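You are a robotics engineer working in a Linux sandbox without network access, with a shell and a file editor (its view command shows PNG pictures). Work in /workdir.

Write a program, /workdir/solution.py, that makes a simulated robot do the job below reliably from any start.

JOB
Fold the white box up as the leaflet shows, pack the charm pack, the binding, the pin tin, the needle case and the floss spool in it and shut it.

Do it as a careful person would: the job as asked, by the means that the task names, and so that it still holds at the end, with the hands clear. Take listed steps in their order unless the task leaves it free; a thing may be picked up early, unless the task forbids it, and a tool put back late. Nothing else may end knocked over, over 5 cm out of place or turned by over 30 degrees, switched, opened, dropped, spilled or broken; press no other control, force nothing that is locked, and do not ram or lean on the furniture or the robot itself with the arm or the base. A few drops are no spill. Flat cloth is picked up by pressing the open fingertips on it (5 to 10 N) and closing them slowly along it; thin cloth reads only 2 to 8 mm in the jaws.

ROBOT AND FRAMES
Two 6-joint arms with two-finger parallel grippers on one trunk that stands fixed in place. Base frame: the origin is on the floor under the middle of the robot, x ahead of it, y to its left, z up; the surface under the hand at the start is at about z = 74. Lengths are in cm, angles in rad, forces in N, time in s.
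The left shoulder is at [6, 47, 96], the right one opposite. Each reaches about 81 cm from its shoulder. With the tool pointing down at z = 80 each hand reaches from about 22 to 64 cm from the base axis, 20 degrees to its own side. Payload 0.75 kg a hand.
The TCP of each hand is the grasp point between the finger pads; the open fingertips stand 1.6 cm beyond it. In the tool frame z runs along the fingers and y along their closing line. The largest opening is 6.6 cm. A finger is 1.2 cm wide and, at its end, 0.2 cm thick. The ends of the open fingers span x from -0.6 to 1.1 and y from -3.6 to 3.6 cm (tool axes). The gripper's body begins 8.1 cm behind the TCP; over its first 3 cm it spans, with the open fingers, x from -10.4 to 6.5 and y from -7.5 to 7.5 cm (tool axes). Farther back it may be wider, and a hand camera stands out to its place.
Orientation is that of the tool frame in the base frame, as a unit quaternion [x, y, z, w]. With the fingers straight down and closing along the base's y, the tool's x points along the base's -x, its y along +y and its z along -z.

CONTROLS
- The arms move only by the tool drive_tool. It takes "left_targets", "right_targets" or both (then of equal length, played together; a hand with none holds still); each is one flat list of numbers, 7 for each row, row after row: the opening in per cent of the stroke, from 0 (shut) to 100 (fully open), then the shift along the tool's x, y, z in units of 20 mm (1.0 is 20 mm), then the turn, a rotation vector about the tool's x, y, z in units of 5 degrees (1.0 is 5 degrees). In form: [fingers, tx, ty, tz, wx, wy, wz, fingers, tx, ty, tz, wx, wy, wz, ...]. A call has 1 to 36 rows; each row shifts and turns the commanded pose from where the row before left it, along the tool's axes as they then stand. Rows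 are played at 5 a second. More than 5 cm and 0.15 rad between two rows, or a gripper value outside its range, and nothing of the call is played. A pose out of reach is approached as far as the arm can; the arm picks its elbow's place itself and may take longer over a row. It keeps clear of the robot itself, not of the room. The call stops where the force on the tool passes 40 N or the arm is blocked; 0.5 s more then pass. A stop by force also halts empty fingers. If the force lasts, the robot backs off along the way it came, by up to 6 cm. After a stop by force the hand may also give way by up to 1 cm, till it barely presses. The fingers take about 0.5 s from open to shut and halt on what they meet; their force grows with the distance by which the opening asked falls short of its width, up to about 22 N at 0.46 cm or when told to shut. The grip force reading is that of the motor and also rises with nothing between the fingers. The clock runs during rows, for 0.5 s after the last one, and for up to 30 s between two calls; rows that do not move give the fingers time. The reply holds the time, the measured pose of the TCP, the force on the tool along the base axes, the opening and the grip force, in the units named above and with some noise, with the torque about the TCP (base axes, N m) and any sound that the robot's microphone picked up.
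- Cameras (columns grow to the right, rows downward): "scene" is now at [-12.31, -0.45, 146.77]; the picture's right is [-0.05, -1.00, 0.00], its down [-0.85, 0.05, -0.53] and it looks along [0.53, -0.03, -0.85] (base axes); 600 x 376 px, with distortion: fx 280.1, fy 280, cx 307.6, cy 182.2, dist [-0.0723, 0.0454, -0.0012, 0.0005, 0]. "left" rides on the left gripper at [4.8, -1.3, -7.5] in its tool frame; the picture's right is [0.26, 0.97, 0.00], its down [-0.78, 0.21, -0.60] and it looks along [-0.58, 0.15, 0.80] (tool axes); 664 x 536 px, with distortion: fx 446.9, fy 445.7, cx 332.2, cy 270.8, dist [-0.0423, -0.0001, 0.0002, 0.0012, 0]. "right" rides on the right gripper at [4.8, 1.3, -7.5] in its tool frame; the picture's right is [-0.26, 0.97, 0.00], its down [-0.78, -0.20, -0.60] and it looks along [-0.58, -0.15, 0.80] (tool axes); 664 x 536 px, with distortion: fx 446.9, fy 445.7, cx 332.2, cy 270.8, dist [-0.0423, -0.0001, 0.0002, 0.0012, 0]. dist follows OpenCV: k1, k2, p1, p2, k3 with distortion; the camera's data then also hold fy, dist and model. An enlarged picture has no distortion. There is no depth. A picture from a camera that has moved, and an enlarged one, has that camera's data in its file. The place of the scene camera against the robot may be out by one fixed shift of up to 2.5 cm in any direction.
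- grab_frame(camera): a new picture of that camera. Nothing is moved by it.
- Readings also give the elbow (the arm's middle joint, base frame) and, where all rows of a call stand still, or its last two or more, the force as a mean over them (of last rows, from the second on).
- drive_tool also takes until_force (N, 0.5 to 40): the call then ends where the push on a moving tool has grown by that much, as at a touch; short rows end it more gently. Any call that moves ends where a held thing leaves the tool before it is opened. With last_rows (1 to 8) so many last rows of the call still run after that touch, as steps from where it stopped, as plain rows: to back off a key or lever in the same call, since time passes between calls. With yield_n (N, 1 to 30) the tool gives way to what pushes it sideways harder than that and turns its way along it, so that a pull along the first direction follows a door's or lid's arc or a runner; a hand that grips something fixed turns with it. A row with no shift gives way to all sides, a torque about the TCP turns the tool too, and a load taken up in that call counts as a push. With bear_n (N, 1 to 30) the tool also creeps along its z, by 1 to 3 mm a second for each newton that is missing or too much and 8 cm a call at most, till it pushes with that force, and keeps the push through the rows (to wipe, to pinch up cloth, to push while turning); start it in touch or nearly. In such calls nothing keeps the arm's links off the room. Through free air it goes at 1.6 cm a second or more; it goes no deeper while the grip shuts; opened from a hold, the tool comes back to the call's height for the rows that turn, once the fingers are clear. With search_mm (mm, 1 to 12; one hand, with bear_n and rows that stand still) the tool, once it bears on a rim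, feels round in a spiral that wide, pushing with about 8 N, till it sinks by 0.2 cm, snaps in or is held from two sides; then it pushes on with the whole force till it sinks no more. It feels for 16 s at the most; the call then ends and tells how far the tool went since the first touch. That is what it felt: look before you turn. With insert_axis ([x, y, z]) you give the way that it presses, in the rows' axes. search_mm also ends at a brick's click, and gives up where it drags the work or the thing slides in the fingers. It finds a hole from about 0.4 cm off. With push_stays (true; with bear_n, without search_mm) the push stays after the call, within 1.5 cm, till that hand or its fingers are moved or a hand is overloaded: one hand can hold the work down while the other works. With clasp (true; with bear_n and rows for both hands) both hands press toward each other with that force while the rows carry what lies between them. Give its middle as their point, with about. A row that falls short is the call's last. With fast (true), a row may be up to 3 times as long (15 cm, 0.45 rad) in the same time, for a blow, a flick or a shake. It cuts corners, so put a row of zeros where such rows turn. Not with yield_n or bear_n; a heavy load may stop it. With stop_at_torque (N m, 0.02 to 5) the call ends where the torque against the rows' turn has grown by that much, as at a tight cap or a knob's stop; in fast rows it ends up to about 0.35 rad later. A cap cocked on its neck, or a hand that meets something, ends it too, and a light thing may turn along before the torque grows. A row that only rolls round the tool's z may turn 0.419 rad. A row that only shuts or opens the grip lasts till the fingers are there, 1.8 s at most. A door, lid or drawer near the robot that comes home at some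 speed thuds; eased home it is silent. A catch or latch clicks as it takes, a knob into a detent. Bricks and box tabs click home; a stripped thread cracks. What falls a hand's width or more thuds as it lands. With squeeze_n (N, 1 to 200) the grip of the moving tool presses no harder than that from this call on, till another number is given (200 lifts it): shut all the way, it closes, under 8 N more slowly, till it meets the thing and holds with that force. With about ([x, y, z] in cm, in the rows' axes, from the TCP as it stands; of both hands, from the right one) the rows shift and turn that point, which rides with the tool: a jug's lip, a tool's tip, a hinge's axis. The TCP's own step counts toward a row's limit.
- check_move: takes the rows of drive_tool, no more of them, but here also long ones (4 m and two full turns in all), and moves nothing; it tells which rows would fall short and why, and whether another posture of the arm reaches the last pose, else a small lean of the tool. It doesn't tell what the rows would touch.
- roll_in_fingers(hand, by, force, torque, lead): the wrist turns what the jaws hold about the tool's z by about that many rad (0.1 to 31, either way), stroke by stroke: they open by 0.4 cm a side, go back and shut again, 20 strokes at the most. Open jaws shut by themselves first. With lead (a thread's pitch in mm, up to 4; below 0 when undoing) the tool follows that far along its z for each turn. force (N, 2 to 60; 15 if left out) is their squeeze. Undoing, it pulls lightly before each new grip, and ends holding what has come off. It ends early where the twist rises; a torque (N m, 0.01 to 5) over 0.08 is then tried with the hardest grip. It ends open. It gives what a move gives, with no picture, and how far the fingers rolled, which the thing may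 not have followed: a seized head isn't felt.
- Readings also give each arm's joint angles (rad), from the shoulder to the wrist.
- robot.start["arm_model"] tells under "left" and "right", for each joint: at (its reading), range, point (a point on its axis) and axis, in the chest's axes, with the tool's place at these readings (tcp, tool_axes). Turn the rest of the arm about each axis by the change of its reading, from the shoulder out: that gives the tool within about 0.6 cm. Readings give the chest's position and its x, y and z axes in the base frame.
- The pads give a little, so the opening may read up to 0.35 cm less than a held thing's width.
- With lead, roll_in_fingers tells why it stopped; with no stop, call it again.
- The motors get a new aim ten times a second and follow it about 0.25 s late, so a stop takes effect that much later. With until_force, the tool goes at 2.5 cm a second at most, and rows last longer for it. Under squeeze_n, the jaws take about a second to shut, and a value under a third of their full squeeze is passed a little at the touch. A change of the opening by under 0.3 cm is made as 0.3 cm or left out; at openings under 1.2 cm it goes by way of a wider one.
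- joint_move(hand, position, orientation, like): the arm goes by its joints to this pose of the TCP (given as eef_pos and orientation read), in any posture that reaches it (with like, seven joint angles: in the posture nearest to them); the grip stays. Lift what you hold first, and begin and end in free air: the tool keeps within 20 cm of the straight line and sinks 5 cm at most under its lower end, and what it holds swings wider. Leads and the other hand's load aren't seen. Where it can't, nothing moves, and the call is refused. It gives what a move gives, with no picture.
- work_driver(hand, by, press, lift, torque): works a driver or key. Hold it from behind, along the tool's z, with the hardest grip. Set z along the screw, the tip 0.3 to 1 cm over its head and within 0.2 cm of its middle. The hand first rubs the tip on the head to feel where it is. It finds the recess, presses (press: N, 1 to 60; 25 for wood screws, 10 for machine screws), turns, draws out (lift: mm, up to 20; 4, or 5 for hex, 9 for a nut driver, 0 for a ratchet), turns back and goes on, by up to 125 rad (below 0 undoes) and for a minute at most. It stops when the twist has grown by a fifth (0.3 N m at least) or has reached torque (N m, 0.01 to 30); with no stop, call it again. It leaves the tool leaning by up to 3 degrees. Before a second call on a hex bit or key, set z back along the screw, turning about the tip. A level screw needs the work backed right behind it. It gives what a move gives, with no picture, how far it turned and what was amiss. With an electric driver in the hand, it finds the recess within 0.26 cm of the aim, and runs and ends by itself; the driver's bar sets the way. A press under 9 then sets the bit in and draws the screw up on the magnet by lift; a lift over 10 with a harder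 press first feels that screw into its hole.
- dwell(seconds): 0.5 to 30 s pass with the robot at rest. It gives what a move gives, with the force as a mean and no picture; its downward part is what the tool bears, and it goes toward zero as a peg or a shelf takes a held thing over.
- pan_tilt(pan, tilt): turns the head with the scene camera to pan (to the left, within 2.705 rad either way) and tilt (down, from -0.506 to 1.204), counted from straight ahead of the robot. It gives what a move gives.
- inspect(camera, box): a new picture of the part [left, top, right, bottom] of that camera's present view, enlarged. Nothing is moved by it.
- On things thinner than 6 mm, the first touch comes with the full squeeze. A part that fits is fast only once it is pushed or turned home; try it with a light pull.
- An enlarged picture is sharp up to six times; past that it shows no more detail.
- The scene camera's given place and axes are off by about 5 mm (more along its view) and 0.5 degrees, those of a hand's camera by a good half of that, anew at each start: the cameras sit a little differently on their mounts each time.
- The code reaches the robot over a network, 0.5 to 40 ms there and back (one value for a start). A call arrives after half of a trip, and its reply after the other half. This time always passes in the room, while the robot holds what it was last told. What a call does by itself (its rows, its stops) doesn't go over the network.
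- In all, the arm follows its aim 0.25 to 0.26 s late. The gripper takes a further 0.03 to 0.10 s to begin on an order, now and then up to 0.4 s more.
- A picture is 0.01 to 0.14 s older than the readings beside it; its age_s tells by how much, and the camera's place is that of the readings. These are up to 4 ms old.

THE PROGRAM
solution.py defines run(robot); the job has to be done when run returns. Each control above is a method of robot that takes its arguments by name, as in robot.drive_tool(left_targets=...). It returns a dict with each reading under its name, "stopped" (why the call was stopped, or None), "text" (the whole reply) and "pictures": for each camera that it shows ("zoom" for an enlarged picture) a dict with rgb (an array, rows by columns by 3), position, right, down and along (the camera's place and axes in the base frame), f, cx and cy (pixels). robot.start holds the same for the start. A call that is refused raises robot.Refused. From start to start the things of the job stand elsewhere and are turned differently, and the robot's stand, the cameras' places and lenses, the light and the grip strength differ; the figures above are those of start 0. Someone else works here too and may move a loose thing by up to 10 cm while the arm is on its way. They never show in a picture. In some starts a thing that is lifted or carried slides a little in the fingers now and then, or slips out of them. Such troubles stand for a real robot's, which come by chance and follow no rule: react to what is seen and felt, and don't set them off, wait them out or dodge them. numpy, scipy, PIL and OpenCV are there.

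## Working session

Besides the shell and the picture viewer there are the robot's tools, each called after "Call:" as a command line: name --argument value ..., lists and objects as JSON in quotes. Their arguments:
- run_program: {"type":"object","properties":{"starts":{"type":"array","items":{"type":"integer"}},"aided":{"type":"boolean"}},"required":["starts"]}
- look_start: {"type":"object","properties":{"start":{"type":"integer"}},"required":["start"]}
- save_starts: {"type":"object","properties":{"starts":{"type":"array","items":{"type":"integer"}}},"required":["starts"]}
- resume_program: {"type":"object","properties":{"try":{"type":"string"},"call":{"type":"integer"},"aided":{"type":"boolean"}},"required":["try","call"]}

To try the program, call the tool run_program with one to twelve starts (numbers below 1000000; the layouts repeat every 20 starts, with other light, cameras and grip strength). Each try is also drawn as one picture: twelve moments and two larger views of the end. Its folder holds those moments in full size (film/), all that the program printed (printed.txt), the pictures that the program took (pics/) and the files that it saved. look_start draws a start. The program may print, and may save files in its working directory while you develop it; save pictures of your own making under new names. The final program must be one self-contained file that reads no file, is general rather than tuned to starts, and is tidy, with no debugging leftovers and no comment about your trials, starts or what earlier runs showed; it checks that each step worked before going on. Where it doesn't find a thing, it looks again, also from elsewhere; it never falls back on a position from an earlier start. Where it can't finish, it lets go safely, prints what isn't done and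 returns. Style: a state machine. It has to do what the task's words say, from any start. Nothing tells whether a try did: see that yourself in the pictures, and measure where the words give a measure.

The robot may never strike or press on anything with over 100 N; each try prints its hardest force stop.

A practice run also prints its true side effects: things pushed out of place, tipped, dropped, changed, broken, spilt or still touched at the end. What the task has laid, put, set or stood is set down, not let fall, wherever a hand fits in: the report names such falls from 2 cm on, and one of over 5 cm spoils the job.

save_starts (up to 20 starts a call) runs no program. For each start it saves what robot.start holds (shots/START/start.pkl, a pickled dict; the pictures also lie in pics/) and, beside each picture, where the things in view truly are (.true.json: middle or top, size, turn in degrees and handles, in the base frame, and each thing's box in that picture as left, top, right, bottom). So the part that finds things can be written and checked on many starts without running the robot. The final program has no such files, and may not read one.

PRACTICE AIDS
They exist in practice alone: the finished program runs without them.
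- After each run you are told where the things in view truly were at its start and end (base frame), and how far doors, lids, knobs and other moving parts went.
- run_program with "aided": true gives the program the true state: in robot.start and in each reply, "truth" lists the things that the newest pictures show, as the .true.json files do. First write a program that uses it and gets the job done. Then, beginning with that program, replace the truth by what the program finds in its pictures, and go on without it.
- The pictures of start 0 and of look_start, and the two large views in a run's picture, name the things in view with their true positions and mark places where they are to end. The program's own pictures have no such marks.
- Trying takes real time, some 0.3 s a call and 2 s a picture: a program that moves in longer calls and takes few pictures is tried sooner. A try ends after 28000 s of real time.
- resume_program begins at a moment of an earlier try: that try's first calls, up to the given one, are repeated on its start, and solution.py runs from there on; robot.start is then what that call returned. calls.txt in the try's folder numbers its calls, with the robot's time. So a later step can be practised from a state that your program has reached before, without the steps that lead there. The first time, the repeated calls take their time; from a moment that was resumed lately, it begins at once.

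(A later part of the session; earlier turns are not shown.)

Call:
run_program --starts '[3,11,12,13,14,15]' --aided true

```text
start 3: the program ran to its end; ended at 923 s after 498 calls; force stops 14, the hardest at 40 N; side effects: none; picture: runs/087_start3/film.png
truly, at the start (base frame, cm): white box middle [41.9, 22.9, 74.1], turned 24.0 degrees; charm pack middle [52.8, -8.3, 75.7], turned -83.0 degrees; white box inside top [41.8, 23.0, 74.3], turned 24.0 degrees; binding middle [48.2, -16.0, 75.9], turned -87.0 degrees; pin tin middle [42.8, -8.3, 75.7], turned -87.0 degrees; needle case middle [33.9, -10.2, 75.6], turned -93.0 degrees; floss spool middle [38.7, -17.0, 76.0], turned -87.0 degrees; white box left side middle [31.3, 18.3, 74.1], turned to 0.0 degrees (shut 90.0, open 0.0); kit box parts board middle [44.0, -12.2, 74.4], turned -87.0 degrees; white box front wall middle [46.7, 11.8, 74.1], turned to -0.0 degrees (shut 90.0, open 0.0); white box left front ear middle [36.2, 7.1, 74.1], turned to -0.0 degrees (shut 90.0, open 0.0); white box left back ear middle [26.5, 29.3, 74.1], turned to 0.0 degrees (shut 90.0, open 0.0); white box back wall middle [37.1, 34.0, 74.1], turned to -0.0 degrees (shut 90.0, open 0.0); white box wall top middle [47.8, 9.3, 74.1], turned to -0.0 degrees (shut 90.0, open 0.0); white box right side middle [52.5, 27.5, 74.1], turned to 0.0 degrees (shut 90.0, open 0.0); white box inner wall middle [48.9, 6.8, 74.1], turned to 0.0 degrees (shut 90.0, open 0.0)
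truly, at the end (base frame, cm): white box middle [33.3, 11.9, 74.2], turned -5.0 degrees; charm pack middle [52.8, -8.3, 75.7], turned -83.0 degrees; white box inside top [33.3, 12.0, 74.3], turned -5.0 degrees; binding middle [48.2, -16.0, 75.9], turned -87.0 degrees; pin tin middle [42.8, -8.3, 75.7], turned -87.0 degrees; needle case middle [33.9, -10.2, 75.6], turned -93.0 degrees; floss spool middle [38.7, -17.0, 76.0], turned -87.0 degrees; white box lid middle [35.3, 35.4, 74.1], turned to 0.0 degrees (shut 90.0, open 0.0); white box right back ear middle [44.4, 22.8, 76.5], turned to -20.1 degrees (shut 90.0, open 0.0); white box left back ear middle [23.5, 24.2, 76.6], turned to -39.7 degrees (shut 90.0, open 0.0); white box back wall middle [34.3, 23.9, 74.2], turned to -0.0 degrees (shut 90.0, open 0.0); white box right lid wing middle [45.9, 34.8, 74.2], turned to 0.2 degrees (shut 90.0, open 0.0); white box left lid wing middle [24.8, 36.6, 74.2], turned to 0.1 degrees (shut 90.0, open 0.0); white box lid flap middle [36.3, 46.5, 74.2], turned to 0.0 degrees (shut 90.0, open 0.0); kit box parts board middle [44.0, -12.2, 74.4], turned -87.0 degrees; white box wall top middle [32.2, -1.1, 78.0], turned to 34.7 degrees (shut 90.0, open 0.0)
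truly, parts that move: white box left side turns from 90 (shut) to 0 (open) degrees: 0 at the start, 0 to 158.5 on the way, 91.6 at the end; white box front wall turns from 90 (shut) to 0 (open) degrees: -0 at the start, -2 to 90.7 on the way, 46.9 at the end; white box left front ear turns from 90 (shut) to 0 (open) degrees: -0 at the start, -71.2 to 147.8 on the way, 88.4 at the end; white box left back ear turns from 90 (shut) to 0 (open) degrees: 0 at the start, -71.1 to 0.3 on the way, -39.7 at the end; white box back wall turns from 90 (shut) to 0 (open) degrees: -0 at the start, -0.4 to 0.6 on the way, -0 at the end; white box wall top turns from 90 (shut) to 0 (open) degrees: -0 at the start, -0.2 to 60.5 on the way, 34.7 at the end; white box right side turns from 90 (shut) to 0 (open) degrees: 0 at the start, 0 to 149.9 on the way, 89.7 at the end; white box inner wall turns from 90 (shut) to 0 (open) degrees: 0 at the start, -0.1 to 137.3 on the way, 74.3 at the end
FAILED Trouble('could not lock the front wall')
lock_front 498 [33.3 11.9 -5. ] Ls=92 Fw=47 LF=88 LB=-40 Wt=35 Rs=90 Iw=74 RB=-20 RF=87

start 11: the program ran to its end; ended at 1122 s after 562 calls; force stops 0; side effects: none; picture: runs/087_start11/film.png
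truly, at the start (base frame, cm): white box middle [44.2, 22.6, 74.1], turned 12.0 degrees; charm pack middle [53.2, -7.3, 75.7], turned -79.0 degrees; white box inside top [44.2, 22.8, 74.3], turned 12.0 degrees; binding middle [49.1, -15.3, 75.9], turned -83.0 degrees; pin tin middle [43.2, -8.0, 75.7], turned -83.0 degrees; needle case middle [34.4, -10.5, 75.6], turned -89.0 degrees; floss spool middle [39.7, -16.9, 76.0], turned -83.0 degrees; white box left front ear middle [35.4, 8.3, 74.1], turned to -0.0 degrees (shut 90.0, open 0.0); white box left side middle [32.9, 20.2, 74.1], turned to 0.0 degrees (shut 90.0, open 0.0); kit box parts board middle [44.6, -11.8, 74.4], turned -83.0 degrees; white box front wall middle [46.7, 10.8, 74.1], turned to -0.0 degrees (shut 90.0, open 0.0); white box wall top middle [47.2, 8.1, 74.1], turned to -0.0 degrees (shut 90.0, open 0.0); white box inner wall middle [47.8, 5.5, 74.1], turned to 0.0 degrees (shut 90.0, open 0.0); white box left back ear middle [30.4, 32.0, 74.1], turned to 0.0 degrees (shut 90.0, open 0.0); white box back wall middle [41.7, 34.4, 74.1], turned to -0.0 degrees (shut 90.0, open 0.0); white box right front ear middle [58.0, 13.0, 74.1], turned to -0.0 degrees (shut 90.0, open 0.0)
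truly, at the end (base frame, cm): white box middle [33.7, 11.3, 74.1], turned -6.0 degrees; charm pack middle [30.5, 14.3, 75.2], turned -96.0 degrees; white box inside top [33.7, 11.4, 74.3], turned -6.0 degrees; binding middle [37.6, 13.3, 75.4], turned -87.0 degrees; pin tin middle [28.8, 8.2, 75.2], turned -85.0 degrees; needle case middle [38.5, 6.9, 75.1], turned -96.0 degrees; floss spool middle [33.9, 6.7, 75.5], turned -84.0 degrees; white box back wall middle [34.8, 20.9, 76.6], turned to 88.7 degrees (shut 90.0, open 0.0); white box lid middle [33.8, 11.9, 78.6], turned to 93.3 degrees (shut 90.0, open 0.0); kit box parts board middle [44.6, -11.8, 74.4], turned -83.0 degrees; white box right lid wing middle [42.5, 10.6, 76.7], turned to 87.8 degrees (shut 90.0, open 0.0); white box left lid wing middle [25.0, 12.6, 76.7], turned to 87.8 degrees (shut 90.0, open 0.0); white box right side middle [42.8, 10.3, 76.6], turned to 89.5 degrees (shut 90.0, open 0.0); white box left side middle [24.6, 12.3, 76.6], turned to 89.5 degrees (shut 90.0, open 0.0); white box wall top middle [32.7, 2.0, 79.0], turned to 77.8 degrees (shut 90.0, open 0.0); white box front wall middle [32.7, 1.6, 76.6], turned to 89.5 degrees (shut 90.0, open 0.0)
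truly, parts that move: white box left front ear turns from 90 (shut) to 0 (open) degrees: -0 at the start, -68.5 to 145 on the way, 89.6 at the end; white box left side turns from 90 (shut) to 0 (open) degrees: 0 at the start, 0 to 157.6 on the way, 89.5 at the end; white box front wall turns from 90 (shut) to 0 (open) degrees: -0 at the start, -2.9 to 90.6 on the way, 89.5 at the end; white box wall top turns from 90 (shut) to 0 (open) degrees: -0 at the start, -1.6 to 96.9 on the way, 77.8 at the end; white box inner wall turns from 90 (shut) to 0 (open) degrees: 0 at the start, -0.1 to 109.4 on the way, 101.2 at the end; white box left back ear turns from 90 (shut) to 0 (open) degrees: 0 at the start, -68.5 to 140.9 on the way, 89.6 at the end; white box back wall turns from 90 (shut) to 0 (open) degrees: -0 at the start, -1.7 to 90.4 on the way, 88.7 at the end; white box right front ear turns from 90 (shut) to 0 (open) degrees: -0 at the start, -30.6 to 148.9 on the way, 89.6 at the end
None 562 [33.7 11.3 -6. ] LF=90 Ls=90 Fw=90 Wt=78 Iw=101 LB=90 Bw=89 RF=90 LW=88 Lid=93 RB=90 Rs=90 RW=88 Tk=87

start 12: the program ran to its end; ended at 1110 s after 559 calls; force stops 1, the hardest at 40 N; side effects: none; picture: runs/087_start12/film.png
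truly, at the start (base frame, cm): white box middle [42.2, 21.7, 74.1], turned 14.0 degrees; charm pack middle [52.3, -6.8, 75.7], turned -77.0 degrees; white box inside top [42.1, 21.8, 74.3], turned 14.0 degrees; binding middle [48.5, -15.0, 75.9], turned -81.0 degrees; pin tin middle [42.4, -7.8, 75.7], turned -81.0 degrees; needle case middle [33.7, -10.7, 75.6], turned -87.0 degrees; floss spool middle [39.2, -16.9, 76.0], turned -81.0 degrees; white box left side middle [31.0, 18.8, 74.1], turned to 0.0 degrees (shut 90.0, open 0.0); white box left back ear middle [28.0, 30.5, 74.1], turned to 0.0 degrees (shut 90.0, open 0.0); white box back wall middle [39.2, 33.4, 74.1], turned to -0.0 degrees (shut 90.0, open 0.0); white box left front ear middle [34.0, 7.0, 74.1], turned to -0.0 degrees (shut 90.0, open 0.0); white box front wall middle [45.1, 9.9, 74.1], turned to -0.0 degrees (shut 90.0, open 0.0); white box wall top middle [45.8, 7.3, 74.1], turned to -0.0 degrees (shut 90.0, open 0.0); white box right side middle [53.4, 24.5, 74.1], turned to 0.0 degrees (shut 90.0, open 0.0); white box inner wall middle [46.5, 4.7, 74.1], turned to 0.0 degrees (shut 90.0, open 0.0); white box right back ear middle [50.4, 36.1, 74.1], turned to 0.0 degrees (shut 90.0, open 0.0)
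truly, at the end (base frame, cm): white box middle [32.8, 11.3, 74.1], turned -5.0 degrees; charm pack middle [29.5, 14.6, 75.2], turned -94.0 degrees; white box inside top [32.9, 11.4, 74.3], turned -5.0 degrees; pin tin middle [28.1, 8.5, 75.2], turned -82.0 degrees; needle case middle [37.4, 7.2, 75.1], turned -96.0 degrees; floss spool middle [33.2, 6.9, 75.5], turned -83.0 degrees; white box back wall middle [33.7, 21.0, 76.6], turned to 88.2 degrees (shut 90.0, open 0.0); white box lid middle [32.9, 11.9, 78.6], turned to 93.9 degrees (shut 90.0, open 0.0); kit box parts board middle [44.0, -11.6, 74.4], turned -81.0 degrees; white box right lid wing middle [41.6, 10.9, 76.7], turned to 87.8 degrees (shut 90.0, open 0.0); white box right side middle [42.0, 10.5, 76.6], turned to 89.5 degrees (shut 90.0, open 0.0); white box left lid wing middle [24.1, 12.4, 76.7], turned to 87.8 degrees (shut 90.0, open 0.0); white box left side middle [23.7, 12.0, 76.6], turned to 89.5 degrees (shut 90.0, open 0.0); white box wall top middle [32.1, 2.0, 79.0], turned to 79.4 degrees (shut 90.0, open 0.0); white box front wall middle [32.0, 1.6, 76.6], turned to 89.5 degrees (shut 90.0, open 0.0); white box right front ear middle [38.3, 1.5, 76.6], turned to 89.6 degrees (shut 90.0, open 0.0)
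truly, parts that move: white box left side turns from 90 (shut) to 0 (open) degrees: 0 at the start, 0 to 157.1 on the way, 89.5 at the end; white box left back ear turns from 90 (shut) to 0 (open) degrees: 0 at the start, -66.8 to 147.1 on the way, 90.5 at the end; white box back wall turns from 90 (shut) to 0 (open) degrees: -0 at the start, -1.3 to 89.3 on the way, 88.2 at the end; white box left front ear turns from 90 (shut) to 0 (open) degrees: -0 at the start, -66.8 to 148.4 on the way, 89.6 at the end; white box front wall turns from 90 (shut) to 0 (open) degrees: -0 at the start, -8.2 to 90.6 on the way, 89.5 at the end; white box wall top turns from 90 (shut) to 0 (open) degrees: -0 at the start, -0.8 to 97.6 on the way, 79.4 at the end; white box right side turns from 90 (shut) to 0 (open) degrees: 0 at the start, 0 to 151.7 on the way, 89.5 at the end; white box inner wall turns from 90 (shut) to 0 (open) degrees: 0 at the start, -0.1 to 109.2 on the way, 99.6 at the end
None 559 [32.8 11.3 -4.7] Ls=90 LB=90 Bw=88 LF=90 Fw=90 Wt=79 Rs=90 Iw=100 RB=91 Lid=94 LW=88 RW=88 RF=90 Tk=86

start 13: the program ran to its end; ended at 1091 s after 555 calls; force stops 1, the hardest at 40 N; side effects: none; picture: runs/087_start13/film.png
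truly, at the start (base frame, cm): white box middle [41.8, 20.5, 74.1], turned -9.0 degrees; charm pack middle [50.6, -9.0, 75.7], turned -86.0 degrees; white box inside top [41.8, 20.7, 74.3], turned -9.0 degrees; binding middle [45.6, -16.5, 75.9], turned -90.0 degrees; pin tin middle [40.6, -8.5, 75.7], turned -90.0 degrees; needle case middle [31.6, -10.0, 75.6], turned -96.0 degrees; floss spool middle [36.1, -17.0, 76.0], turned -90.0 degrees; white box left front ear middle [28.4, 10.3, 74.1], turned to -0.0 degrees (shut 90.0, open 0.0); white box front wall middle [39.8, 8.6, 74.1], turned to -0.0 degrees (shut 90.0, open 0.0); white box wall top middle [39.4, 5.9, 74.1], turned to -0.0 degrees (shut 90.0, open 0.0); kit box parts board middle [41.6, -12.5, 74.4], turned -90.0 degrees; white box left side middle [30.4, 22.4, 74.1], turned to 0.0 degrees (shut 90.0, open 0.0); white box inner wall middle [39.0, 3.3, 74.1], turned to 0.0 degrees (shut 90.0, open 0.0); white box right front ear middle [51.2, 6.6, 74.1], turned to -0.0 degrees (shut 90.0, open 0.0); white box right side middle [53.2, 18.7, 74.1], turned to 0.0 degrees (shut 90.0, open 0.0); white box left back ear middle [32.3, 34.3, 74.1], turned to 0.0 degrees (shut 90.0, open 0.0)
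truly, at the end (base frame, cm): white box middle [33.6, 11.4, 74.1], turned -5.0 degrees; white box inside top [33.7, 11.6, 74.3], turned -5.0 degrees; binding middle [37.3, 14.1, 75.4], turned -93.0 degrees; pin tin middle [28.9, 8.4, 75.2], turned -90.0 degrees; needle case middle [38.2, 7.6, 75.1], turned -96.0 degrees; floss spool middle [34.2, 7.3, 75.5], turned -92.0 degrees; white box back wall middle [34.5, 21.2, 76.6], turned to 87.9 degrees (shut 90.0, open 0.0); white box right back ear middle [40.9, 20.1, 76.6], turned to 89.7 degrees (shut 90.0, open 0.0); white box lid middle [33.7, 12.1, 78.6], turned to 94.2 degrees (shut 90.0, open 0.0); kit box parts board middle [41.7, -12.5, 74.4], turned -90.0 degrees; white box right lid wing middle [42.4, 11.1, 76.7], turned to 87.8 degrees (shut 90.0, open 0.0); white box left lid wing middle [24.9, 12.7, 76.7], turned to 87.8 degrees (shut 90.0, open 0.0); white box right side middle [42.8, 10.6, 76.6], turned to 89.5 degrees (shut 90.0, open 0.0); white box left side middle [24.5, 12.3, 76.6], turned to 89.5 degrees (shut 90.0, open 0.0); white box wall top middle [32.8, 2.1, 79.0], turned to 79.8 degrees (shut 90.0, open 0.0); white box front wall middle [32.8, 1.8, 76.6], turned to 89.5 degrees (shut 90.0, open 0.0)
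truly, parts that move: white box left front ear turns from 90 (shut) to 0 (open) degrees: -0 at the start, -64.6 to 147.8 on the way, 89.6 at the end; white box front wall turns from 90 (shut) to 0 (open) degrees: -0 at the start, -1.9 to 90.6 on the way, 89.5 at the end; white box wall top turns from 90 (shut) to 0 (open) degrees: -0 at the start, -0.8 to 97.5 on the way, 79.8 at the end; white box left side turns from 90 (shut) to 0 (open) degrees: 0 at the start, 0 to 156.4 on the way, 89.5 at the end; white box inner wall turns from 90 (shut) to 0 (open) degrees: 0 at the start, -0.1 to 109.2 on the way, 99.2 at the end; white box right front ear turns from 90 (shut) to 0 (open) degrees: -0 at the start, -32.8 to 148.3 on the way, 89.6 at the end; white box right side turns from 90 (shut) to 0 (open) degrees: 0 at the start, 0 to 149.3 on the way, 89.5 at the end; white box left back ear turns from 90 (shut) to 0 (open) degrees: 0 at the start, -64.5 to 142.1 on the way, 90.1 at the end
None 555 [33.6 11.4 -5.3] LF=90 Fw=90 Wt=80 Ls=90 Iw=99 RF=90 Rs=90 LB=90 Bw=88 LW=88 Lid=94 RB=90 RW=88 Tk=86

start 14: the program ran to its end; ended at 1092 s after 560 calls; force stops 0; side effects: none; picture: runs/087_start14/film.png
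truly, at the start (base frame, cm): white box middle [45.5, 19.2, 74.1], turned -7.0 degrees; charm pack middle [49.1, -9.4, 75.7], turned -90.0 degrees; white box inside top [45.5, 19.4, 74.3], turned -7.0 degrees; binding middle [43.5, -16.5, 75.9], turned -94.0 degrees; pin tin middle [39.1, -8.2, 75.7], turned -94.0 degrees; needle case middle [30.0, -9.0, 75.6], turned -100.0 degrees; floss spool middle [34.0, -16.3, 76.0], turned -94.0 degrees; white box left side middle [34.0, 20.6, 74.1], turned to 0.0 degrees (shut 90.0, open 0.0); white box left front ear middle [32.5, 8.5, 74.1], turned to -0.0 degrees (shut 90.0, open 0.0); white box front wall middle [44.0, 7.2, 74.1], turned to -0.0 degrees (shut 90.0, open 0.0); white box wall top middle [43.6, 4.5, 74.1], turned to -0.0 degrees (shut 90.0, open 0.0); white box left back ear middle [35.5, 32.5, 74.1], turned to 0.0 degrees (shut 90.0, open 0.0); white box back wall middle [46.9, 31.2, 74.1], turned to -0.0 degrees (shut 90.0, open 0.0); white box inner wall middle [43.3, 1.8, 74.1], turned to 0.0 degrees (shut 90.0, open 0.0); white box right side middle [56.9, 17.8, 74.1], turned to 0.0 degrees (shut 90.0, open 0.0); kit box parts board middle [39.8, -12.2, 74.4], turned -94.0 degrees
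truly, at the end (base frame, cm): white box middle [33.6, 11.6, 74.1], turned -3.0 degrees; charm pack middle [30.1, 14.9, 75.2], turned -94.0 degrees; white box inside top [33.6, 11.7, 74.3], turned -3.0 degrees; binding middle [37.4, 14.0, 75.4], turned -96.0 degrees; pin tin middle [29.0, 8.4, 75.2], turned -94.0 degrees; needle case middle [38.8, 7.7, 75.1], turned -94.0 degrees; white box back wall middle [34.1, 21.3, 76.6], turned to 88.3 degrees (shut 90.0, open 0.0); white box right back ear middle [40.6, 20.5, 76.6], turned to 90.7 degrees (shut 90.0, open 0.0); white box left back ear middle [27.6, 21.2, 76.6], turned to 90.5 degrees (shut 90.0, open 0.0); kit box parts board middle [39.8, -12.2, 74.4], turned -94.0 degrees; white box lid middle [33.6, 12.2, 78.7], turned to 93.2 degrees (shut 90.0, open 0.0); white box right lid wing middle [42.4, 11.5, 76.8], turned to 87.8 degrees (shut 90.0, open 0.0); white box left lid wing middle [24.9, 12.4, 76.8], turned to 87.8 degrees (shut 90.0, open 0.0); white box right side middle [42.8, 11.1, 76.6], turned to 89.4 degrees (shut 90.0, open 0.0); white box left side middle [24.4, 12.1, 76.6], turned to 89.4 degrees (shut 90.0, open 0.0); white box wall top middle [33.1, 2.2, 79.0], turned to 79.2 degrees (shut 90.0, open 0.0)
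truly, parts that move: white box left side turns from 90 (shut) to 0 (open) degrees: 0 at the start, 0 to 155.7 on the way, 89.4 at the end; white box left front ear turns from 90 (shut) to 0 (open) degrees: -0 at the start, -62.2 to 146.9 on the way, 89.6 at the end; white box front wall turns from 90 (shut) to 0 (open) degrees: -0 at the start, -1.7 to 90.6 on the way, 89.5 at the end; white box wall top turns from 90 (shut) to 0 (open) degrees: -0 at the start, -0.1 to 98 on the way, 79.2 at the end; white box left back ear turns from 90 (shut) to 0 (open) degrees: 0 at the start, -62.1 to 145.1 on the way, 90.5 at the end; white box back wall turns from 90 (shut) to 0 (open) degrees: -0 at the start, -1.1 to 89.4 on the way, 88.3 at the end; white box inner wall turns from 90 (shut) to 0 (open) degrees: 0 at the start, -0.1 to 109.4 on the way, 99.8 at the end; white box right side turns from 90 (shut) to 0 (open) degrees: 0 at the start, 0 to 152.9 on the way, 89.4 at the end
None 560 [33.6 11.6 -3.1] Ls=89 LF=90 Fw=90 Wt=79 LB=90 Bw=88 Iw=100 Rs=89 RF=90 LW=88 Lid=93 RB=91 RW=88 Tk=87

start 15: the program ran to its end; ended at 1073 s after 541 calls; force stops 2, the hardest at 40 N; side effects: none; picture: runs/087_start15/film.png
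truly, at the start (base frame, cm): white box middle [42.1, 21.2, 74.1], turned 12.0 degrees; charm pack middle [51.4, -8.2, 75.7], turned -81.0 degrees; white box inside top [42.1, 21.3, 74.3], turned 12.0 degrees; binding middle [47.1, -16.0, 75.9], turned -85.0 degrees; pin tin middle [41.4, -8.5, 75.7], turned -85.0 degrees; needle case middle [32.6, -10.7, 75.6], turned -91.0 degrees; floss spool middle [37.6, -17.3, 76.0], turned -85.0 degrees; kit box parts board middle [42.8, -12.4, 74.4], turned -85.0 degrees; white box left front ear middle [33.5, 6.7, 74.1], turned to -0.0 degrees (shut 90.0, open 0.0); white box left side middle [30.8, 18.7, 74.1], turned to 0.0 degrees (shut 90.0, open 0.0); white box front wall middle [44.7, 9.4, 74.1], turned to -0.0 degrees (shut 90.0, open 0.0); white box wall top middle [45.3, 6.7, 74.1], turned to -0.0 degrees (shut 90.0, open 0.0); white box inner wall middle [45.9, 4.1, 74.1], turned to 0.0 degrees (shut 90.0, open 0.0); doll quilt middle [64.1, -33.2, 75.9], its own corners [[61.7, -37.4, 74.1], [55.2, -32.1, 74.1], [77.3, -33.2, 74.1], [72.5, -44.7, 74.1]], 26% lying open; white box left back ear middle [28.3, 30.4, 74.1], turned to 0.0 degrees (shut 90.0, open 0.0); white box right front ear middle [56.0, 11.7, 74.1], turned to -0.0 degrees (shut 90.0, open 0.0)
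truly, at the end (base frame, cm): white box middle [33.1, 11.3, 74.1], turned -4.0 degrees; charm pack middle [29.9, 14.7, 75.2], turned -95.0 degrees; white box inside top [33.2, 11.5, 74.3], turned -4.0 degrees; pin tin middle [28.3, 8.1, 75.2], turned -85.0 degrees; needle case middle [38.0, 7.6, 75.1], turned -95.0 degrees; white box back wall middle [33.9, 21.0, 76.6], turned to 88.8 degrees (shut 90.0, open 0.0); white box lid middle [33.2, 11.9, 78.6], turned to 93.3 degrees (shut 90.0, open 0.0); kit box parts board middle [42.8, -12.4, 74.4], turned -85.0 degrees; white box right lid wing middle [41.9, 11.0, 76.7], turned to 87.8 degrees (shut 90.0, open 0.0); white box right side middle [42.3, 10.6, 76.6], turned to 89.5 degrees (shut 90.0, open 0.0); white box left lid wing middle [24.4, 12.4, 76.7], turned to 87.8 degrees (shut 90.0, open 0.0); white box left side middle [24.0, 12.1, 76.6], turned to 89.6 degrees (shut 90.0, open 0.0); white box wall top middle [32.4, 2.0, 79.0], turned to 78.1 degrees (shut 90.0, open 0.0); white box front wall middle [32.4, 1.7, 76.6], turned to 89.5 degrees (shut 90.0, open 0.0); white box inner wall middle [32.4, 2.4, 76.7], turned to 100.8 degrees (shut 90.0, open 0.0); white box right front ear middle [38.6, 1.5, 76.6], turned to 89.6 degrees (shut 90.0, open 0.0)
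truly, parts that move: white box left front ear turns from 90 (shut) to 0 (open) degrees: -0 at the start, -69.8 to 147 on the way, 89.6 at the end; white box left side turns from 90 (shut) to 0 (open) degrees: 0 at the start, 0 to 158 on the way, 89.6 at the end; white box front wall turns from 90 (shut) to 0 (open) degrees: -0 at the start, -2.3 to 90.6 on the way, 89.5 at the end; white box wall top turns from 90 (shut) to 0 (open) degrees: -0 at the start, -0.8 to 97.2 on the way, 78.1 at the end; white box inner wall turns from 90 (shut) to 0 (open) degrees: 0 at the start, -0.1 to 109.7 on the way, 100.8 at the end; white box left back ear turns from 90 (shut) to 0 (open) degrees: 0 at the start, -69.7 to 146.9 on the way, 91.4 at the end; white box right front ear turns from 90 (shut) to 0 (open) degrees: -0 at the start, -56.3 to 148.5 on the way, 89.6 at the end; white box right side turns from 90 (shut) to 0 (open) degrees: 0 at the start, 0 to 153.9 on the way, 89.5 at the end
None 541 [33.1 11.3 -4.7] LF=90 Ls=90 Fw=90 Wt=78 Iw=101 LB=91 RF=90 Rs=90 Bw=89 Lid=93 LW=88 RB=91 RW=88 Tk=87
```

```bash
cd /workdir; python3 show.py 087 | grep -v "^pack\|^shut\|^fold_wings: @[0-9]*$\|^raise_back: @[0-9]*$" | cut -c1-620
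```

```text
##### 087_start11
find_blank: @0 E-0.9,-2.5,-0.1
fold_sides: @34 Ls15(-1)^41 E-0.4,0.1,0.5 @46 Ls29(-1)^65 @56 Ls39(-1)^83 @66 LB-1(+5) Ls70(-1)^135 @79 !88H [goal 1.99 inside 3.98 tip [ 0.07 -0.01  0.07]] LB-39(+0)^-6 LF-38(-1)^-6 Ls94(-1)^158 @96 mv Ls90(-1) Rs7(-1) @114 Rs17(-2)^48 @125 mv Rs30(-4)^60 @143 Rs40(+9)^83 @153 Rs61(+4)^124 @166 [goal 1.87 inside 3.73 tip [ 0.25 -0.06  0.41]] RB-13(+0)^-4 RF-12(-1) Rs89(+1)^149 @183
fold_front_ears: @183 mv LF85(+0)^144 Ls86(-1) @210 mv RF87(+1)^148 @235
raise_front: @235 Iw13(-3)^42 @247 mv Fw51(+0)^90 Iw17(+2)^34 @270
lock_front: @270 mv click, click Fw90(+0) Iw100(+0)^109 LF90(+0) Ls90(+0) Wt78(+2)^97
fold_back_ears: @304 mv LB83(+1)^141 @331 RB87(+0)^148 @349
raise_back: @349 mv Bw40(+0)^92 LB85(-1) Lid19(+0)^40 @374
fold_wings: @374 LW86(-3)^148 Lid14(+0) Tk-5(+1)
fold_wings: @390 RW85(+1)^145 Tk-14(-3)
fold_tuck: @406 Bw32(-2) Tk60(+16)^109
set_lid: @421 Bw51(+3)^91 LB86(-2) Lid46(-4)^77 Tk67(+7)^120 @440
== END None 562
##### 087_start12
find_blank: @0 E-0.5,-0.7,-0.4
fold_sides: @34 Ls12(-1)^40 E0.2,0.2,0.5 @44 Ls23(-1)^56 @54 Ls36(-1)^77 @65 !73H Ls70(-1)^130 @78 [goal 2.18 inside 4.36 tip [0.35 0.03 0.02]] LB-37(+0)^-10 LF-37(-1)^-10 Ls94(-2)^157 @96 mv Ls90(-1) Rs7(-1) @116 !122F @127 Rs19(-2)^52 @138 mv Rs34(-6)^73 @157 Rs63(+5)^124 @171 [goal 2.05 inside 4.10 tip [-0.    0.03  0.41]] RB-19(+0)^-5 RF-18(+0)^-5 Rs90(+2)^152 @188
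fold_front_ears: @188 mv LF87(+1)^148 @212 RF86(+1)^147 @233
raise_front: @233 Iw14(-2)^40 @244 mv Fw50(+0)^90 Iw17(+2)^35 @266
lock_front: @266 mv click, click Fw90(+0) Iw100(+0)^109 LF90(+0) RF90(+0) Wt79(+1)^98
fold_back_ears: @301 mv LB87(+2)^147 @326 RB87(+1)^148 @344
raise_back: @344 mv Bw41(+1)^91 Lid19(-1)^40 @370
fold_wings: @370 LW86(-3)^146 Lid14(-1) Tk-5(+2)
fold_wings: @388 RW85(+2)^146 Tk-15(-2)
fold_tuck: @404 Bw33(+0) Tk60(+0)^108
set_lid: @419 Bw51(+6)^91 Lid45(-6)^76 Tk64(+3) @437
== END None 559
##### 087_start13
find_blank: @0 E-1.4,0.3,-0.3
fold_sides: @34 Ls9(+0) E0.2,0.1,0.3 @44 !50F Ls19(-1) @55 Ls34(-1)^73 @65 !73H Ls70(+0)^133 @78 !86H [goal 2.19 inside 4.38 tip [0.43 0.04 0.06]] LB-36(+0)^-7 LF-35(-1)^-7 Ls94(-1)^156 @94 mv Ls90(-1) Rs7(-1) @116 Rs18(-1)^50 @129 Rs31(-3)^69 @140 Rs68(+2)^134 @154 [goal 2.11 inside 4.22 tip [0.03 0.13 0.27]] RB-14(+0)^-4 RF-13(-1)^-4 Rs89(+1)^149 @173
fold_front_ears: @173 mv LF86(+2)^148 @200 RF87(+1)^148 @218
raise_front: @218 Iw15(-1)^42 @229 mv Fw51(+1)^90 @252
lock_front: @252 mv click, click Fw90(+0) Iw100(+0)^109 LF90(+0) RF90(+0) Wt79(+1)^98
fold_back_ears: @287 mv LB84(+0)^142 @312 RB88(+0)^149 @330
raise_back: @330 mv Bw40(+1)^92 Lid19(-1)^42 @357
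fold_wings: @357 LW86(-3)^148 Lid16(+0) Tk-6(-1)
fold_wings: @373 RW83(+1)^146 Tk-14(+0)
fold_tuck: @392 Bw29(-1)^41 Lid19(+1) Tk58(-2)^108
set_lid: @407 Bw50(+3)^90 LB87(-3) Lid46(-4)^76 RW87(-3) Tk63(+4) @425
== END None 555
##### 087_start14
find_blank: @0 E-0.9,0.3,-0.0
fold_sides: @34 Ls15(-1)^41 E0.4,-0.5,-1.1 @45 Ls29(-1)^65 @55 Ls41(-1)^86 @65 Ls64(+0)^126 @77 mv !97H [goal 1.84 inside 3.68 tip [ 0.51 -0.16  0.08]] LB-35(+0)^-6 LF-35(+0)^-6 Ls93(-1)^156 @104 mv Ls89(-1) Rs7(-1) @122 Rs20(-2)^51 @135 Rs33(-4)^72 @145 Rs63(+3)^123 @161 !169H [goal 2.04 inside 4.08 tip [0.21 0.09 0.18]] RB-28(+0)^-7 RF-29(+0)^-7 Rs91(+1)^153 @177
fold_front_ears: @177 mv LF86(+1)^147 @205 RF87(+1)^148 @225
raise_front: @225 Iw11(+1)^35 @236 mv Fw51(+1)^90 Iw14(+0)^26 @260
lock_front: @260 mv click, click Fw90(+0) Iw100(+0)^109 LF90(+0) RF90(+0) Wt79(+1)^98
fold_back_ears: @293 mv LB85(+1)^145 @320 RB88(+0)^150 E0.3,-0.2,-1.0 @337
raise_back: @337 mv Bw42(+2)^92 Lid19(-2)^40 @363
fold_wings: @363 LW86(-3)^146 Lid15(-2) Tk-16(-1)
fold_wings: @379 RW85(+46)^147
fold_tuck: @397 Bw33(+0) Lid19(+0) Tk59(-2)^108
set_lid: @413 Bw51(+4)^90 Lid46(-5)^76 RW88(+43) Tk63(+4) @433
== END None 560
##### 087_start15
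find_blank: @0 E-0.9,-0.8,0.5
fold_sides: @34 !39F E0.4,0.4,0.6 @44 Ls14(-1)^39 @54 Ls30(-1)^66 @65 !75F Ls68(-1)^134 @79 !87H [goal 2.10 inside 4.19 tip [0.11 0.01 0.  ]] LB-40(+0)^-6 LF-39(-1)^-6 Ls94(-1)^158 @95 mv Ls89(-1) Rs9(-1) @113 Rs19(-2)^51 @124 Rs32(-4)^63 @134 mv Rs64(+3)^125 @154 [goal 1.97 inside 3.93 tip [ 0.07 -0.05  0.26]] RB-30(+0)^-5 RF-30(+0)^-5 Rs92(+1)^154 @171
fold_front_ears: @171 mv LF87(+0)^147 Ls88(-1) @195 RF87(+1)^148 @213
raise_front: @213 Iw14(-2)^40 @224 mv Fw51(+0)^90 Iw17(+1)^32 @246
lock_front: @246 mv click, click Fw90(+0) Iw100(+0)^110 LF90(+0) RF90(+0) Wt79(+1)^97
fold_back_ears: @280 mv LB87(+1)^147 @306 RB88(+0)^148 @326
raise_back: @326 mv Bw41(+2)^91 Lid17(-2)^38 @352
fold_wings: @352 LW86(-3)^148 Lid14(-1)
fold_wings: @370 RW84(+2)^142 Tk-13(-5)
fold_tuck: @387 Bw35(+0) Lid16(+0) Tk58(+0)^107
set_lid: @402 Bw51(+4)^91 Lid45(-5)^75 Tk63(+4) @420
== END None 541
##### 087_start3
find_blank: @0 E-0.6,0.8,0.2
fold_sides: @34 E0.5,0.2,0.7 @45 @57 @69 mv Ls8(-1) @87 Ls19(-1)^50 @97 mv Ls33(-1)^72 @116 Ls67(-1)^134 @129 !137H [goal 1.98 inside 3.96 tip [ 0.11 -0.03  0.06]] LB-40(-1)^-7 LF-40(+0)^-7 Ls95(-2)^158 @145 mv Ls90(-1) Rs7(-1) @167 !173F @178 Rs21(-2)^53 @189 mv Rs35(-6)^75 @206 Rs67(+3)^130 @219 [goal 2.16 inside 4.32 tip [-0.17  0.11  0.17]] RB-20(+0)^-6 RF-20(+0)^-6 Rs90(+1)^150 @236
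fold_front_ears: @236 mv LF87(-1)^148 @261 RF87(+1)^148 @281
raise_front: @281 Iw14(-2)^39 @291 mv Rs90(+1) Fw42(+0)^76 Iw28(+4)^52 Wt4(-4)^15 @313
lock_front: @313 mv Fw52(-1)^90 Iw74(-2)^137 Ls91(-1) Wt34(+4)^60
raise_front: @352
lock_front: @352 Fw41(-1)^86 Iw68(+3)^81 Wt31(+2)^52
raise_front: @385
lock_front: @385 mv !401F !402F !403F !404F !405F Fw51(-1) Iw74(+0)^90 Wt34(+2)^47
raise_front: @423
lock_front: @423 mv !439F !440F !441F Fw47(-2)^77 Iw75(-7)^84 Wt34(+9)^49
raise_front: @461
lock_front: @461 mv !476F !477F !478F !479F !480F
raise_front: @498
lock_front: @498
job.Trouble: could not lock the front wall
```

```bash
cd /workdir; python3 show.py 087_start3 291 352; python3 show.py 087_start15 224 280 | grep -v "press_on\|carry\|take_hold\|let_go"
```

```text
##### 087_start3
 LOOK 0.6s place=[37.8 20.8 -7.6] err=[0.43 0.18 0.58] Iw=12(-2) LB=-41(-1) LF=86(-0) Ls=88(-1) RB=-20(+0) RF=88(+1) Rs=89(+2)
== raise_front @291
[292] take_hold l p=[9.3 -2. 9.] e=[0.1 -0. -0.2] F=[-11 6 0] w=3.5 g=0 | 
[293] take_hold l p=[9.2 -2.1 2.1] e=[0.1 -0.1 -0.1] F=[1 -1 3] w=3.5 g=0 | 
[294] take_hold l p=[9.1 -2.2 2.] e=[-0. -0.2 -0.2] F=[9 -5 0] w=0.21 g=24 | Rs=89 
[295] carry l p=[7.6 -1.9 2.] e=[0.1 0.1 0.] F=[11 -5 0] w=0.21 g=23 | box[35.7 20.4 -3.7] 
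[296] let_go l p=[7.5 -1.8 8.7] e=[-0.2 -0. -0.3] F=[0 0 -4] w=3.52 g=0 | 
 LOOK 0.5s place=[36.2 20.6 -3.] err=[0.49 0.16 0.75] Iw=12(-2) LB=-41(-1) LF=86(-0) Ls=88(-1) RB=-20(+0) RF=88(+1) Rs=91(+1)
[299] press_on l p=[-0.1 5.9 7.5] e=[-0.1 -0.1 0.] F=[2 -1 3] w=6.6 g=0 | 
[300] press_on l p=[-0. 6. 1.1] e=[-0. -0. -0.1] F=[1 -2 3] w=6.6 g=0 | 
[301] press_on l p=[-0.1 6. 0.3] e=[-0.1 0. 0.2] F=[-8 2 16] w=6.55 g=0 | 
[302] press_on l p=[-0.2 6.2 0.4] e=[-0.1 0.2 0.] F=[6 -5 5] w=6.58 g=0 | box[35.7 20.6 -3.8] 
[303] press_on l p=[-0.2 6.3 0.3] e=[-0.1 0.3 0.] F=[4 -4 13] w=6.53 g=0 | 
[304] raise_front_flap r p=[0.1 -17.8 8.3] e=[0.1 0.1 -0.3] F=[-8 -9 3] w=6.55 g=0 | box[35.6 20.8 -4.1] 
[305] raise_front_flap r p=[-0. -18. 2.5] e=[-0. -0.1 0.] F=[1 1 3] w=6.55 g=0 | 
[306] raise_front_flap r p=[0.4 -16.3 2.2] e=[0.4 -0.1 0.2] F=[-3 -4 1] w=6.55 g=0 | 
[307] raise_front_flap r p=[0.7 -4.6 9.8] e=[0.7 0. 0.6] F=[-5 -11 5] w=6.51 g=0 | Fw=76 LF=88 Wt=15 Iw=52 RF=89 
[308] raise_front_flap dwell | 
[309] raise_front_flap r p=[0.7 -18.4 13.] e=[0.1 -0.2 -0.4] F=[7 11 -2] w=6.55 g=0 | Fw=42 Wt=4 Iw=28 RF=87 
[310] raise_front r p=[-0.7 -46.6 28.3] e=[0.1 0.1 0.3] F=[6 5 2] w=6.55 g=0 | LF=87 
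[311] lift_off l p=[-0.2 6.4 7.3] e=[0.1 -0. -0.2] F=[-1 1 -6] w=6.6 g=0 | 
 LOOK 1.0s place=[36. 21. -3.5] err=[0.5 0.13 0.83] Fw=42(+0) Iw=32(+4) LB=-41(-1) LF=86(-1) Ls=88(-1) RB=-20(+0) RF=88(+0) Rs=91(+1) Wt=0(-4)
== raise_front @313
== lock_front @313
[314] take_hold l p=[9.1 -1.6 9.1] e=[-0. 0.4 -0.1] F=[-9 6 0] w=3.5 g=0 | 
[315] take_hold l p=[9. -2. 2.1] e=[-0.1 0. -0.1] F=[1 0 4] w=3.5 g=0 | 
[316] take_hold l p=[9.1 -2.2 2.1] e=[-0.1 -0.2 -0.1] F=[-9 6 2] w=0.21 g=23 | 
[317] carry l p=[7.5 -11.7 2.] e=[0.1 0.2 -0.1] F=[-10 9 2] w=0.21 g=23 | box[33.3 11.3 -3.8] 
[318] let_go l p=[7.7 -11.8 8.4] e=[0.1 -0.1 -0.6] F=[0 -1 -5] w=3.54 g=0 | 
 LOOK 0.5s place=[33.8 11.5 -3.4] err=[0.51 0.17 0.58] Fw=42(+0) Iw=32(+4) LB=-41(-1) LF=86(-0) Ls=88(-0) RB=-20(+0) RF=88(+1) Rs=90(+1) Wt=0(-4)
[321] press_on l p=[0.5 6.3 7.5] e=[0.5 0.3 -0.] F=[-5 5 2] w=6.6 g=0 | 
[322] press_on l p=[0.2 5.8 1.5] e=[0.2 -0.2 0.3] F=[0 2 2] w=6.6 g=0 | 
[323] press_on l p=[-0.1 5.9 1.1] e=[-0.1 -0.1 -0.1] F=[-1 1 2] w=6.6 g=0 | 
[324] press_on l p=[-0. 5.9 0.3] e=[-0. -0.1 0.2] F=[-3 0 13] w=6.6 g=0 | 
[325] press_on l p=[-0.1 6.1 0.3] e=[-0.1 0.2 -0.] F=[0 -3 11] w=6.55 g=0 | box[33.2 11.5 -4.3] Fw=41 
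[326] press_on l p=[-0.1 6.2 0.3] e=[-0.1 0.3 0.] F=[2 -5 14] w=6.55 g=0 | 
[327] press_on l p=[-0.1 6.2 0.3] e=[-0.1 0.3 0.] F=[4 -7 16] w=6.53 g=0 | 
[328] roll_inner_wall r p=[-4.9 -21.1 9.4] e=[0. -0.5 -0.3] F=[1 1 4] w=2.97 g=0 | 
[329] roll_inner_wall r p=[-4.8 -17.5 6.] e=[0.1 0.1 0.2] F=[-4 -7 4] w=2.97 g=0 | 
[330] roll_inner_wall r p=[-6. -12.4 7.4] e=[-1.1 0.9 0.2] F=[-4 -10 2] w=6.55 g=0 | Fw=71 LF=88 Wt=7 Iw=35 
[331] roll_inner_wall r p=[-5.9 -10.6 6.3] e=[-1. 0.5 -0.2] F=[-3 -8 6] w=6.6 g=1 | Fw=74 Wt=14 Iw=52 
[332] roll_inner_wall r p=[-5.9 -9. 4.5] e=[-1. 0.2 -0.7] F=[-2 -9 4] w=5.82 g=0 | box[33.2 11.7 -4.1] Fw=77 Wt=15 Iw=84 
[333] roll_inner_wall r p=[-5.9 -8.2 2.7] e=[-1. -0. -1.1] F=[-3 -9 5] w=5.06 g=1 | Fw=88 LF=89 Iw=110 
[334] roll_inner_wall r p=[-6. -8. 1.3] e=[-1.1 -0.1 -1.1] F=[-4 -9 5] w=3.91 g=1 | Fw=89 Wt=13 Iw=132 
[335] roll_inner_wall r p=[-5.9 -8. 1.1] e=[-1. 0.4 -0.4] F=[-4 -7 5] w=2.85 g=2 | Fw=90 Wt=15 Iw=137 
[336] roll_inner_wall r p=[-5.9 -8.3 0.9] e=[-1. 0.5 -0.2] F=[-6 -8 4] w=1.89 g=9 | Ls=90 Wt=34 Iw=131 
[337] roll_inner_wall r p=[-5.9 -8.5 0.8] e=[-1. 0.8 -0.] F=[3 21 -5] w=1.4 g=15 | Wt=43 Rs=90 Iw=128 
[338] roll_inner_wall r p=[-5.9 -8.8 0.7] e=[-1. 0.5 -0.2] F=[0 12 -5] w=0.85 g=21 | Wt=58 Iw=121 
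[339] rock_front r p=[-5.8 -8.8 0.7] e=[0. 0. -0.] F=[-7 -17 6] w=0.85 g=21 | 
[340] rock_front r p=[-5.8 -8.8 0.7] e=[0. 0. -0.] F=[-6 -18 5] w=0.85 g=21 | Wt=60 Iw=120 
[341] rock_front r p=[-5.8 -8.8 0.6] e=[0.1 0. -0.] F=[-7 -19 6] w=0.9 g=22 | 
[342] rock_front r p=[-5.8 -8.8 0.6] e=[0.1 0.1 -0.] F=[-7 -20 6] w=0.92 g=23 | 
[343] rock_front r p=[-5.6 -8.7 0.7] e=[0.3 0.1 0.] F=[-7 -21 4] w=1.01 g=23 | box[33.3 11.9 -2.9] 
[344] rock_front r p=[-5.5 -8.8 0.7] e=[0.3 0.1 0.] F=[-6 -21 5] w=1.15 g=23 | RF=90 
[345] rock_front r p=[-5.5 -8.8 0.7] e=[0.4 0. 0.1] F=[-6 -23 5] w=1.29 g=23 | box[33.4 12.1 -2.7] 
[346] rock_front r p=[-5.5 -8.8 0.7] e=[0.4 -0. 0.] F=[-7 -23 4] w=1.45 g=23 | 
[347] rock_front r p=[-5.5 -8.5 0.6] e=[0.4 0.3 -0.1] F=[5 16 -2] w=0.83 g=22 | 
[348] let_go r p=[-5.7 -8.6 8.] e=[-0. -0.1 -0.6] F=[0 -1 -5] w=3.04 g=0 | Fw=52 LF=88 Wt=34 Iw=74 
[349] lock_front r p=[1.5 -37.5 28.1] e=[0.1 -0. 0.1] F=[2 2 -2] w=3.04 g=0 | RF=87 
[350] lift_off l p=[-0.2 6.7 7.4] e=[-0.1 0. -0.1] F=[-1 1 -6] w=6.6 g=0 | 
 LOOK 2.3s place=[33.8 12.4 -2.1] err=[0.52 0.2 0.86] Fw=51(-1) Iw=72(-2) LB=-41(-1) LF=86(-2) Ls=90(-1) RB=-20(+0) RF=88(+0) Rs=91(+1) Wt=38(+4)
== raise_front @352
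== lock_front @352
##### 087_start15
 LOOK 0.6s place=[37.1 21.8 -4.5] err=[0.43 0.28 0.55] Iw=12(-2) LB=-40(-1) LF=87(+1) Ls=87(-1) RB=-30(-0) RF=88(+1) Rs=89(+1)
== raise_front @224
 LOOK 0.4s place=[36.2 20.7 -2.4] err=[0.45 0.28 0.71] Iw=12(-2) LB=-40(-1) LF=87(+1) Ls=87(-1) RB=-30(-0) RF=88(+1) Rs=91(+1)
[237] raise_front_flap r p=[-0.1 -18.1 8.3] e=[-0.1 -0.3 -0.4] F=[-5 -8 1] w=6.6 g=0 | 
[238] raise_front_flap r p=[-0.1 -17.7 2.3] e=[-0.1 0.2 -0.1] F=[-1 -1 4] w=6.6 g=0 | 
[239] raise_front_flap r p=[0.3 -16.4 2.] e=[0.3 -0.3 -0.] F=[-3 -7 -1] w=6.6 g=0 | 
[240] raise_front_flap r p=[0.8 -4.8 9.9] e=[0.8 -0.2 0.7] F=[-8 -15 4] w=6.6 g=0 | LF=90 Fw=90 Wt=10 Iw=32 RF=90 
[241] raise_front_flap dwell | 
[242] raise_front_flap r p=[1. -18.6 13.3] e=[0.2 -0.1 -0.2] F=[7 10 -2] w=6.6 g=0 | Fw=51 Wt=1 Iw=17 RF=87 
[243] raise_front r p=[-1.4 -47.1 28.2] e=[-0.2 -0.3 0.2] F=[6 5 3] w=6.6 g=0 | LF=86 
[244] lift_off l p=[-0.2 6. 7.5] e=[-0.1 -0.1 -0.] F=[-1 1 -5] w=6.55 g=0 | 
 LOOK 0.8s place=[36.1 20.8 -2.2] err=[0.51 0.27 0.88] Fw=51(+0) Iw=18(+1) LB=-40(-1) LF=87(+0) Ls=87(-1) RB=-30(-0) RF=88(+1) Rs=91(+1)
== raise_front @246
== lock_front @246
 LOOK 0.5s place=[33.8 11.2 -3.1] err=[0.48 0.23 0.89] Fw=51(+1) Iw=18(+1) LB=-40(-1) LF=87(+0) Ls=88(-0) RB=-30(-0) RF=88(+1) Rs=90(+1)
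[259] roll_inner_wall r p=[-4.9 -20.3 9.9] e=[0. -0. -0.1] F=[1 2 4] w=3.0 g=0 | 
[260] roll_inner_wall r p=[-5. -17.4 6.] e=[-0.1 -0.2 -0.] F=[-3 -6 3] w=3.0 g=0 | 
[261] roll_inner_wall r p=[-5.7 -12.3 7.3] e=[-0.8 1. 0.1] F=[-3 -10 3] w=6.6 g=0 | LF=89 Fw=84 Wt=3 Iw=19 
[262] roll_inner_wall r p=[-5.8 -10.6 6.1] e=[-0.9 0.5 -0.4] F=[-3 -9 4] w=6.6 g=0 | LF=90 Fw=90 Wt=10 Iw=30 
[263] roll_inner_wall r p=[-5.8 -9.1 4.5] e=[-0.9 0.2 -0.7] F=[-2 -10 6] w=5.81 g=0 | Wt=33 Iw=49 
[264] roll_inner_wall r p=[-5.8 -8.1 2.7] e=[-0.9 0.1 -1.1] F=[-3 -9 5] w=5.04 g=1 | Wt=69 Iw=47 
[265] roll_inner_wall r p=[-5.8 -8. 1.2] e=[-0.9 -0.1 -1.2] F=[-3 -9 5] w=3.89 g=1 | Ls=90 Fw=90 Wt=94 
[266] roll_inner_wall r p=[-5.7 -8.4 0.6] e=[-0.8 -0.1 -0.9] F=[-5 -10 6] w=2.69 g=2 | Wt=97 Iw=60 
[267] roll_inner_wall r p=[-5.6 -8.5 0.6] e=[-0.7 0.3 -0.5] F=[-6 -11 4] w=2.42 g=25 | Wt=96 Iw=63 
[268] roll_inner_wall r p=[-5.6 -8.9 0.8] e=[-0.7 0.4 -0.1] F=[-2 3 -3] w=1.66 g=17 | Wt=76 Iw=94 
[269] roll_inner_wall r p=[-5.6 -9.2 0.8] e=[-0.7 0.1 -0.1] F=[-3 1 -1] w=0.86 g=16 | Wt=70 Iw=110 
[270] rock_front r p=[-5.5 -9.2 0.8] e=[0. 0. 0.] F=[-6 -17 7] w=0.86 g=15 | 
[271] rock_front r p=[-5.6 -9.2 0.7] e=[0. 0. -0.] F=[-7 -17 6] w=0.86 g=16 | Fw=90 Wt=73 Iw=107 
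[272] rock_front r p=[-5.5 -9.2 0.7] e=[0. 0. -0.] F=[-7 -18 7] w=0.89 g=25 | Wt=76 Iw=105 
[273] rock_front r p=[-5.5 -9.2 0.7] e=[0.1 0. -0.] F=[-7 -20 6] w=0.94 g=25 | box[33.4 11.2 -3.2] Wt=78 Iw=102 
[274] rock_front r p=[-5.3 -9.2 0.8] e=[0.3 0.1 0.] F=[-6 -21 6] w=1.01 g=25 heard: click, click | box[33.5 11.3 -2.4] Wt=80 Iw=101 
[275] rock_front r p=[-5.2 -9.1 0.6] e=[0.3 0.2 -0.1] F=[4 11 0] w=0.84 g=25 | Fw=90 
[277] lock_front r p=[0.7 -37.5 28.2] e=[-0.5 -0.3 0.2] F=[5 5 2] w=3.0 g=0 | 
[278] lift_off l p=[0.1 6.5 7.3] e=[0.1 -0. -0.2] F=[0 2 -5] w=6.6 g=0 | RF=90 
 LOOK 0.5s place=[34. 11.7 -2.] err=[0.51 0.36 0.96] Fw=90(+0) Iw=100(+0) LB=-40(-1) LF=90(+0) Ls=90(-0) RB=-30(-0) RF=90(+0) Rs=91(+1) Wt=80(+1)
== fold_back_ears @280
```

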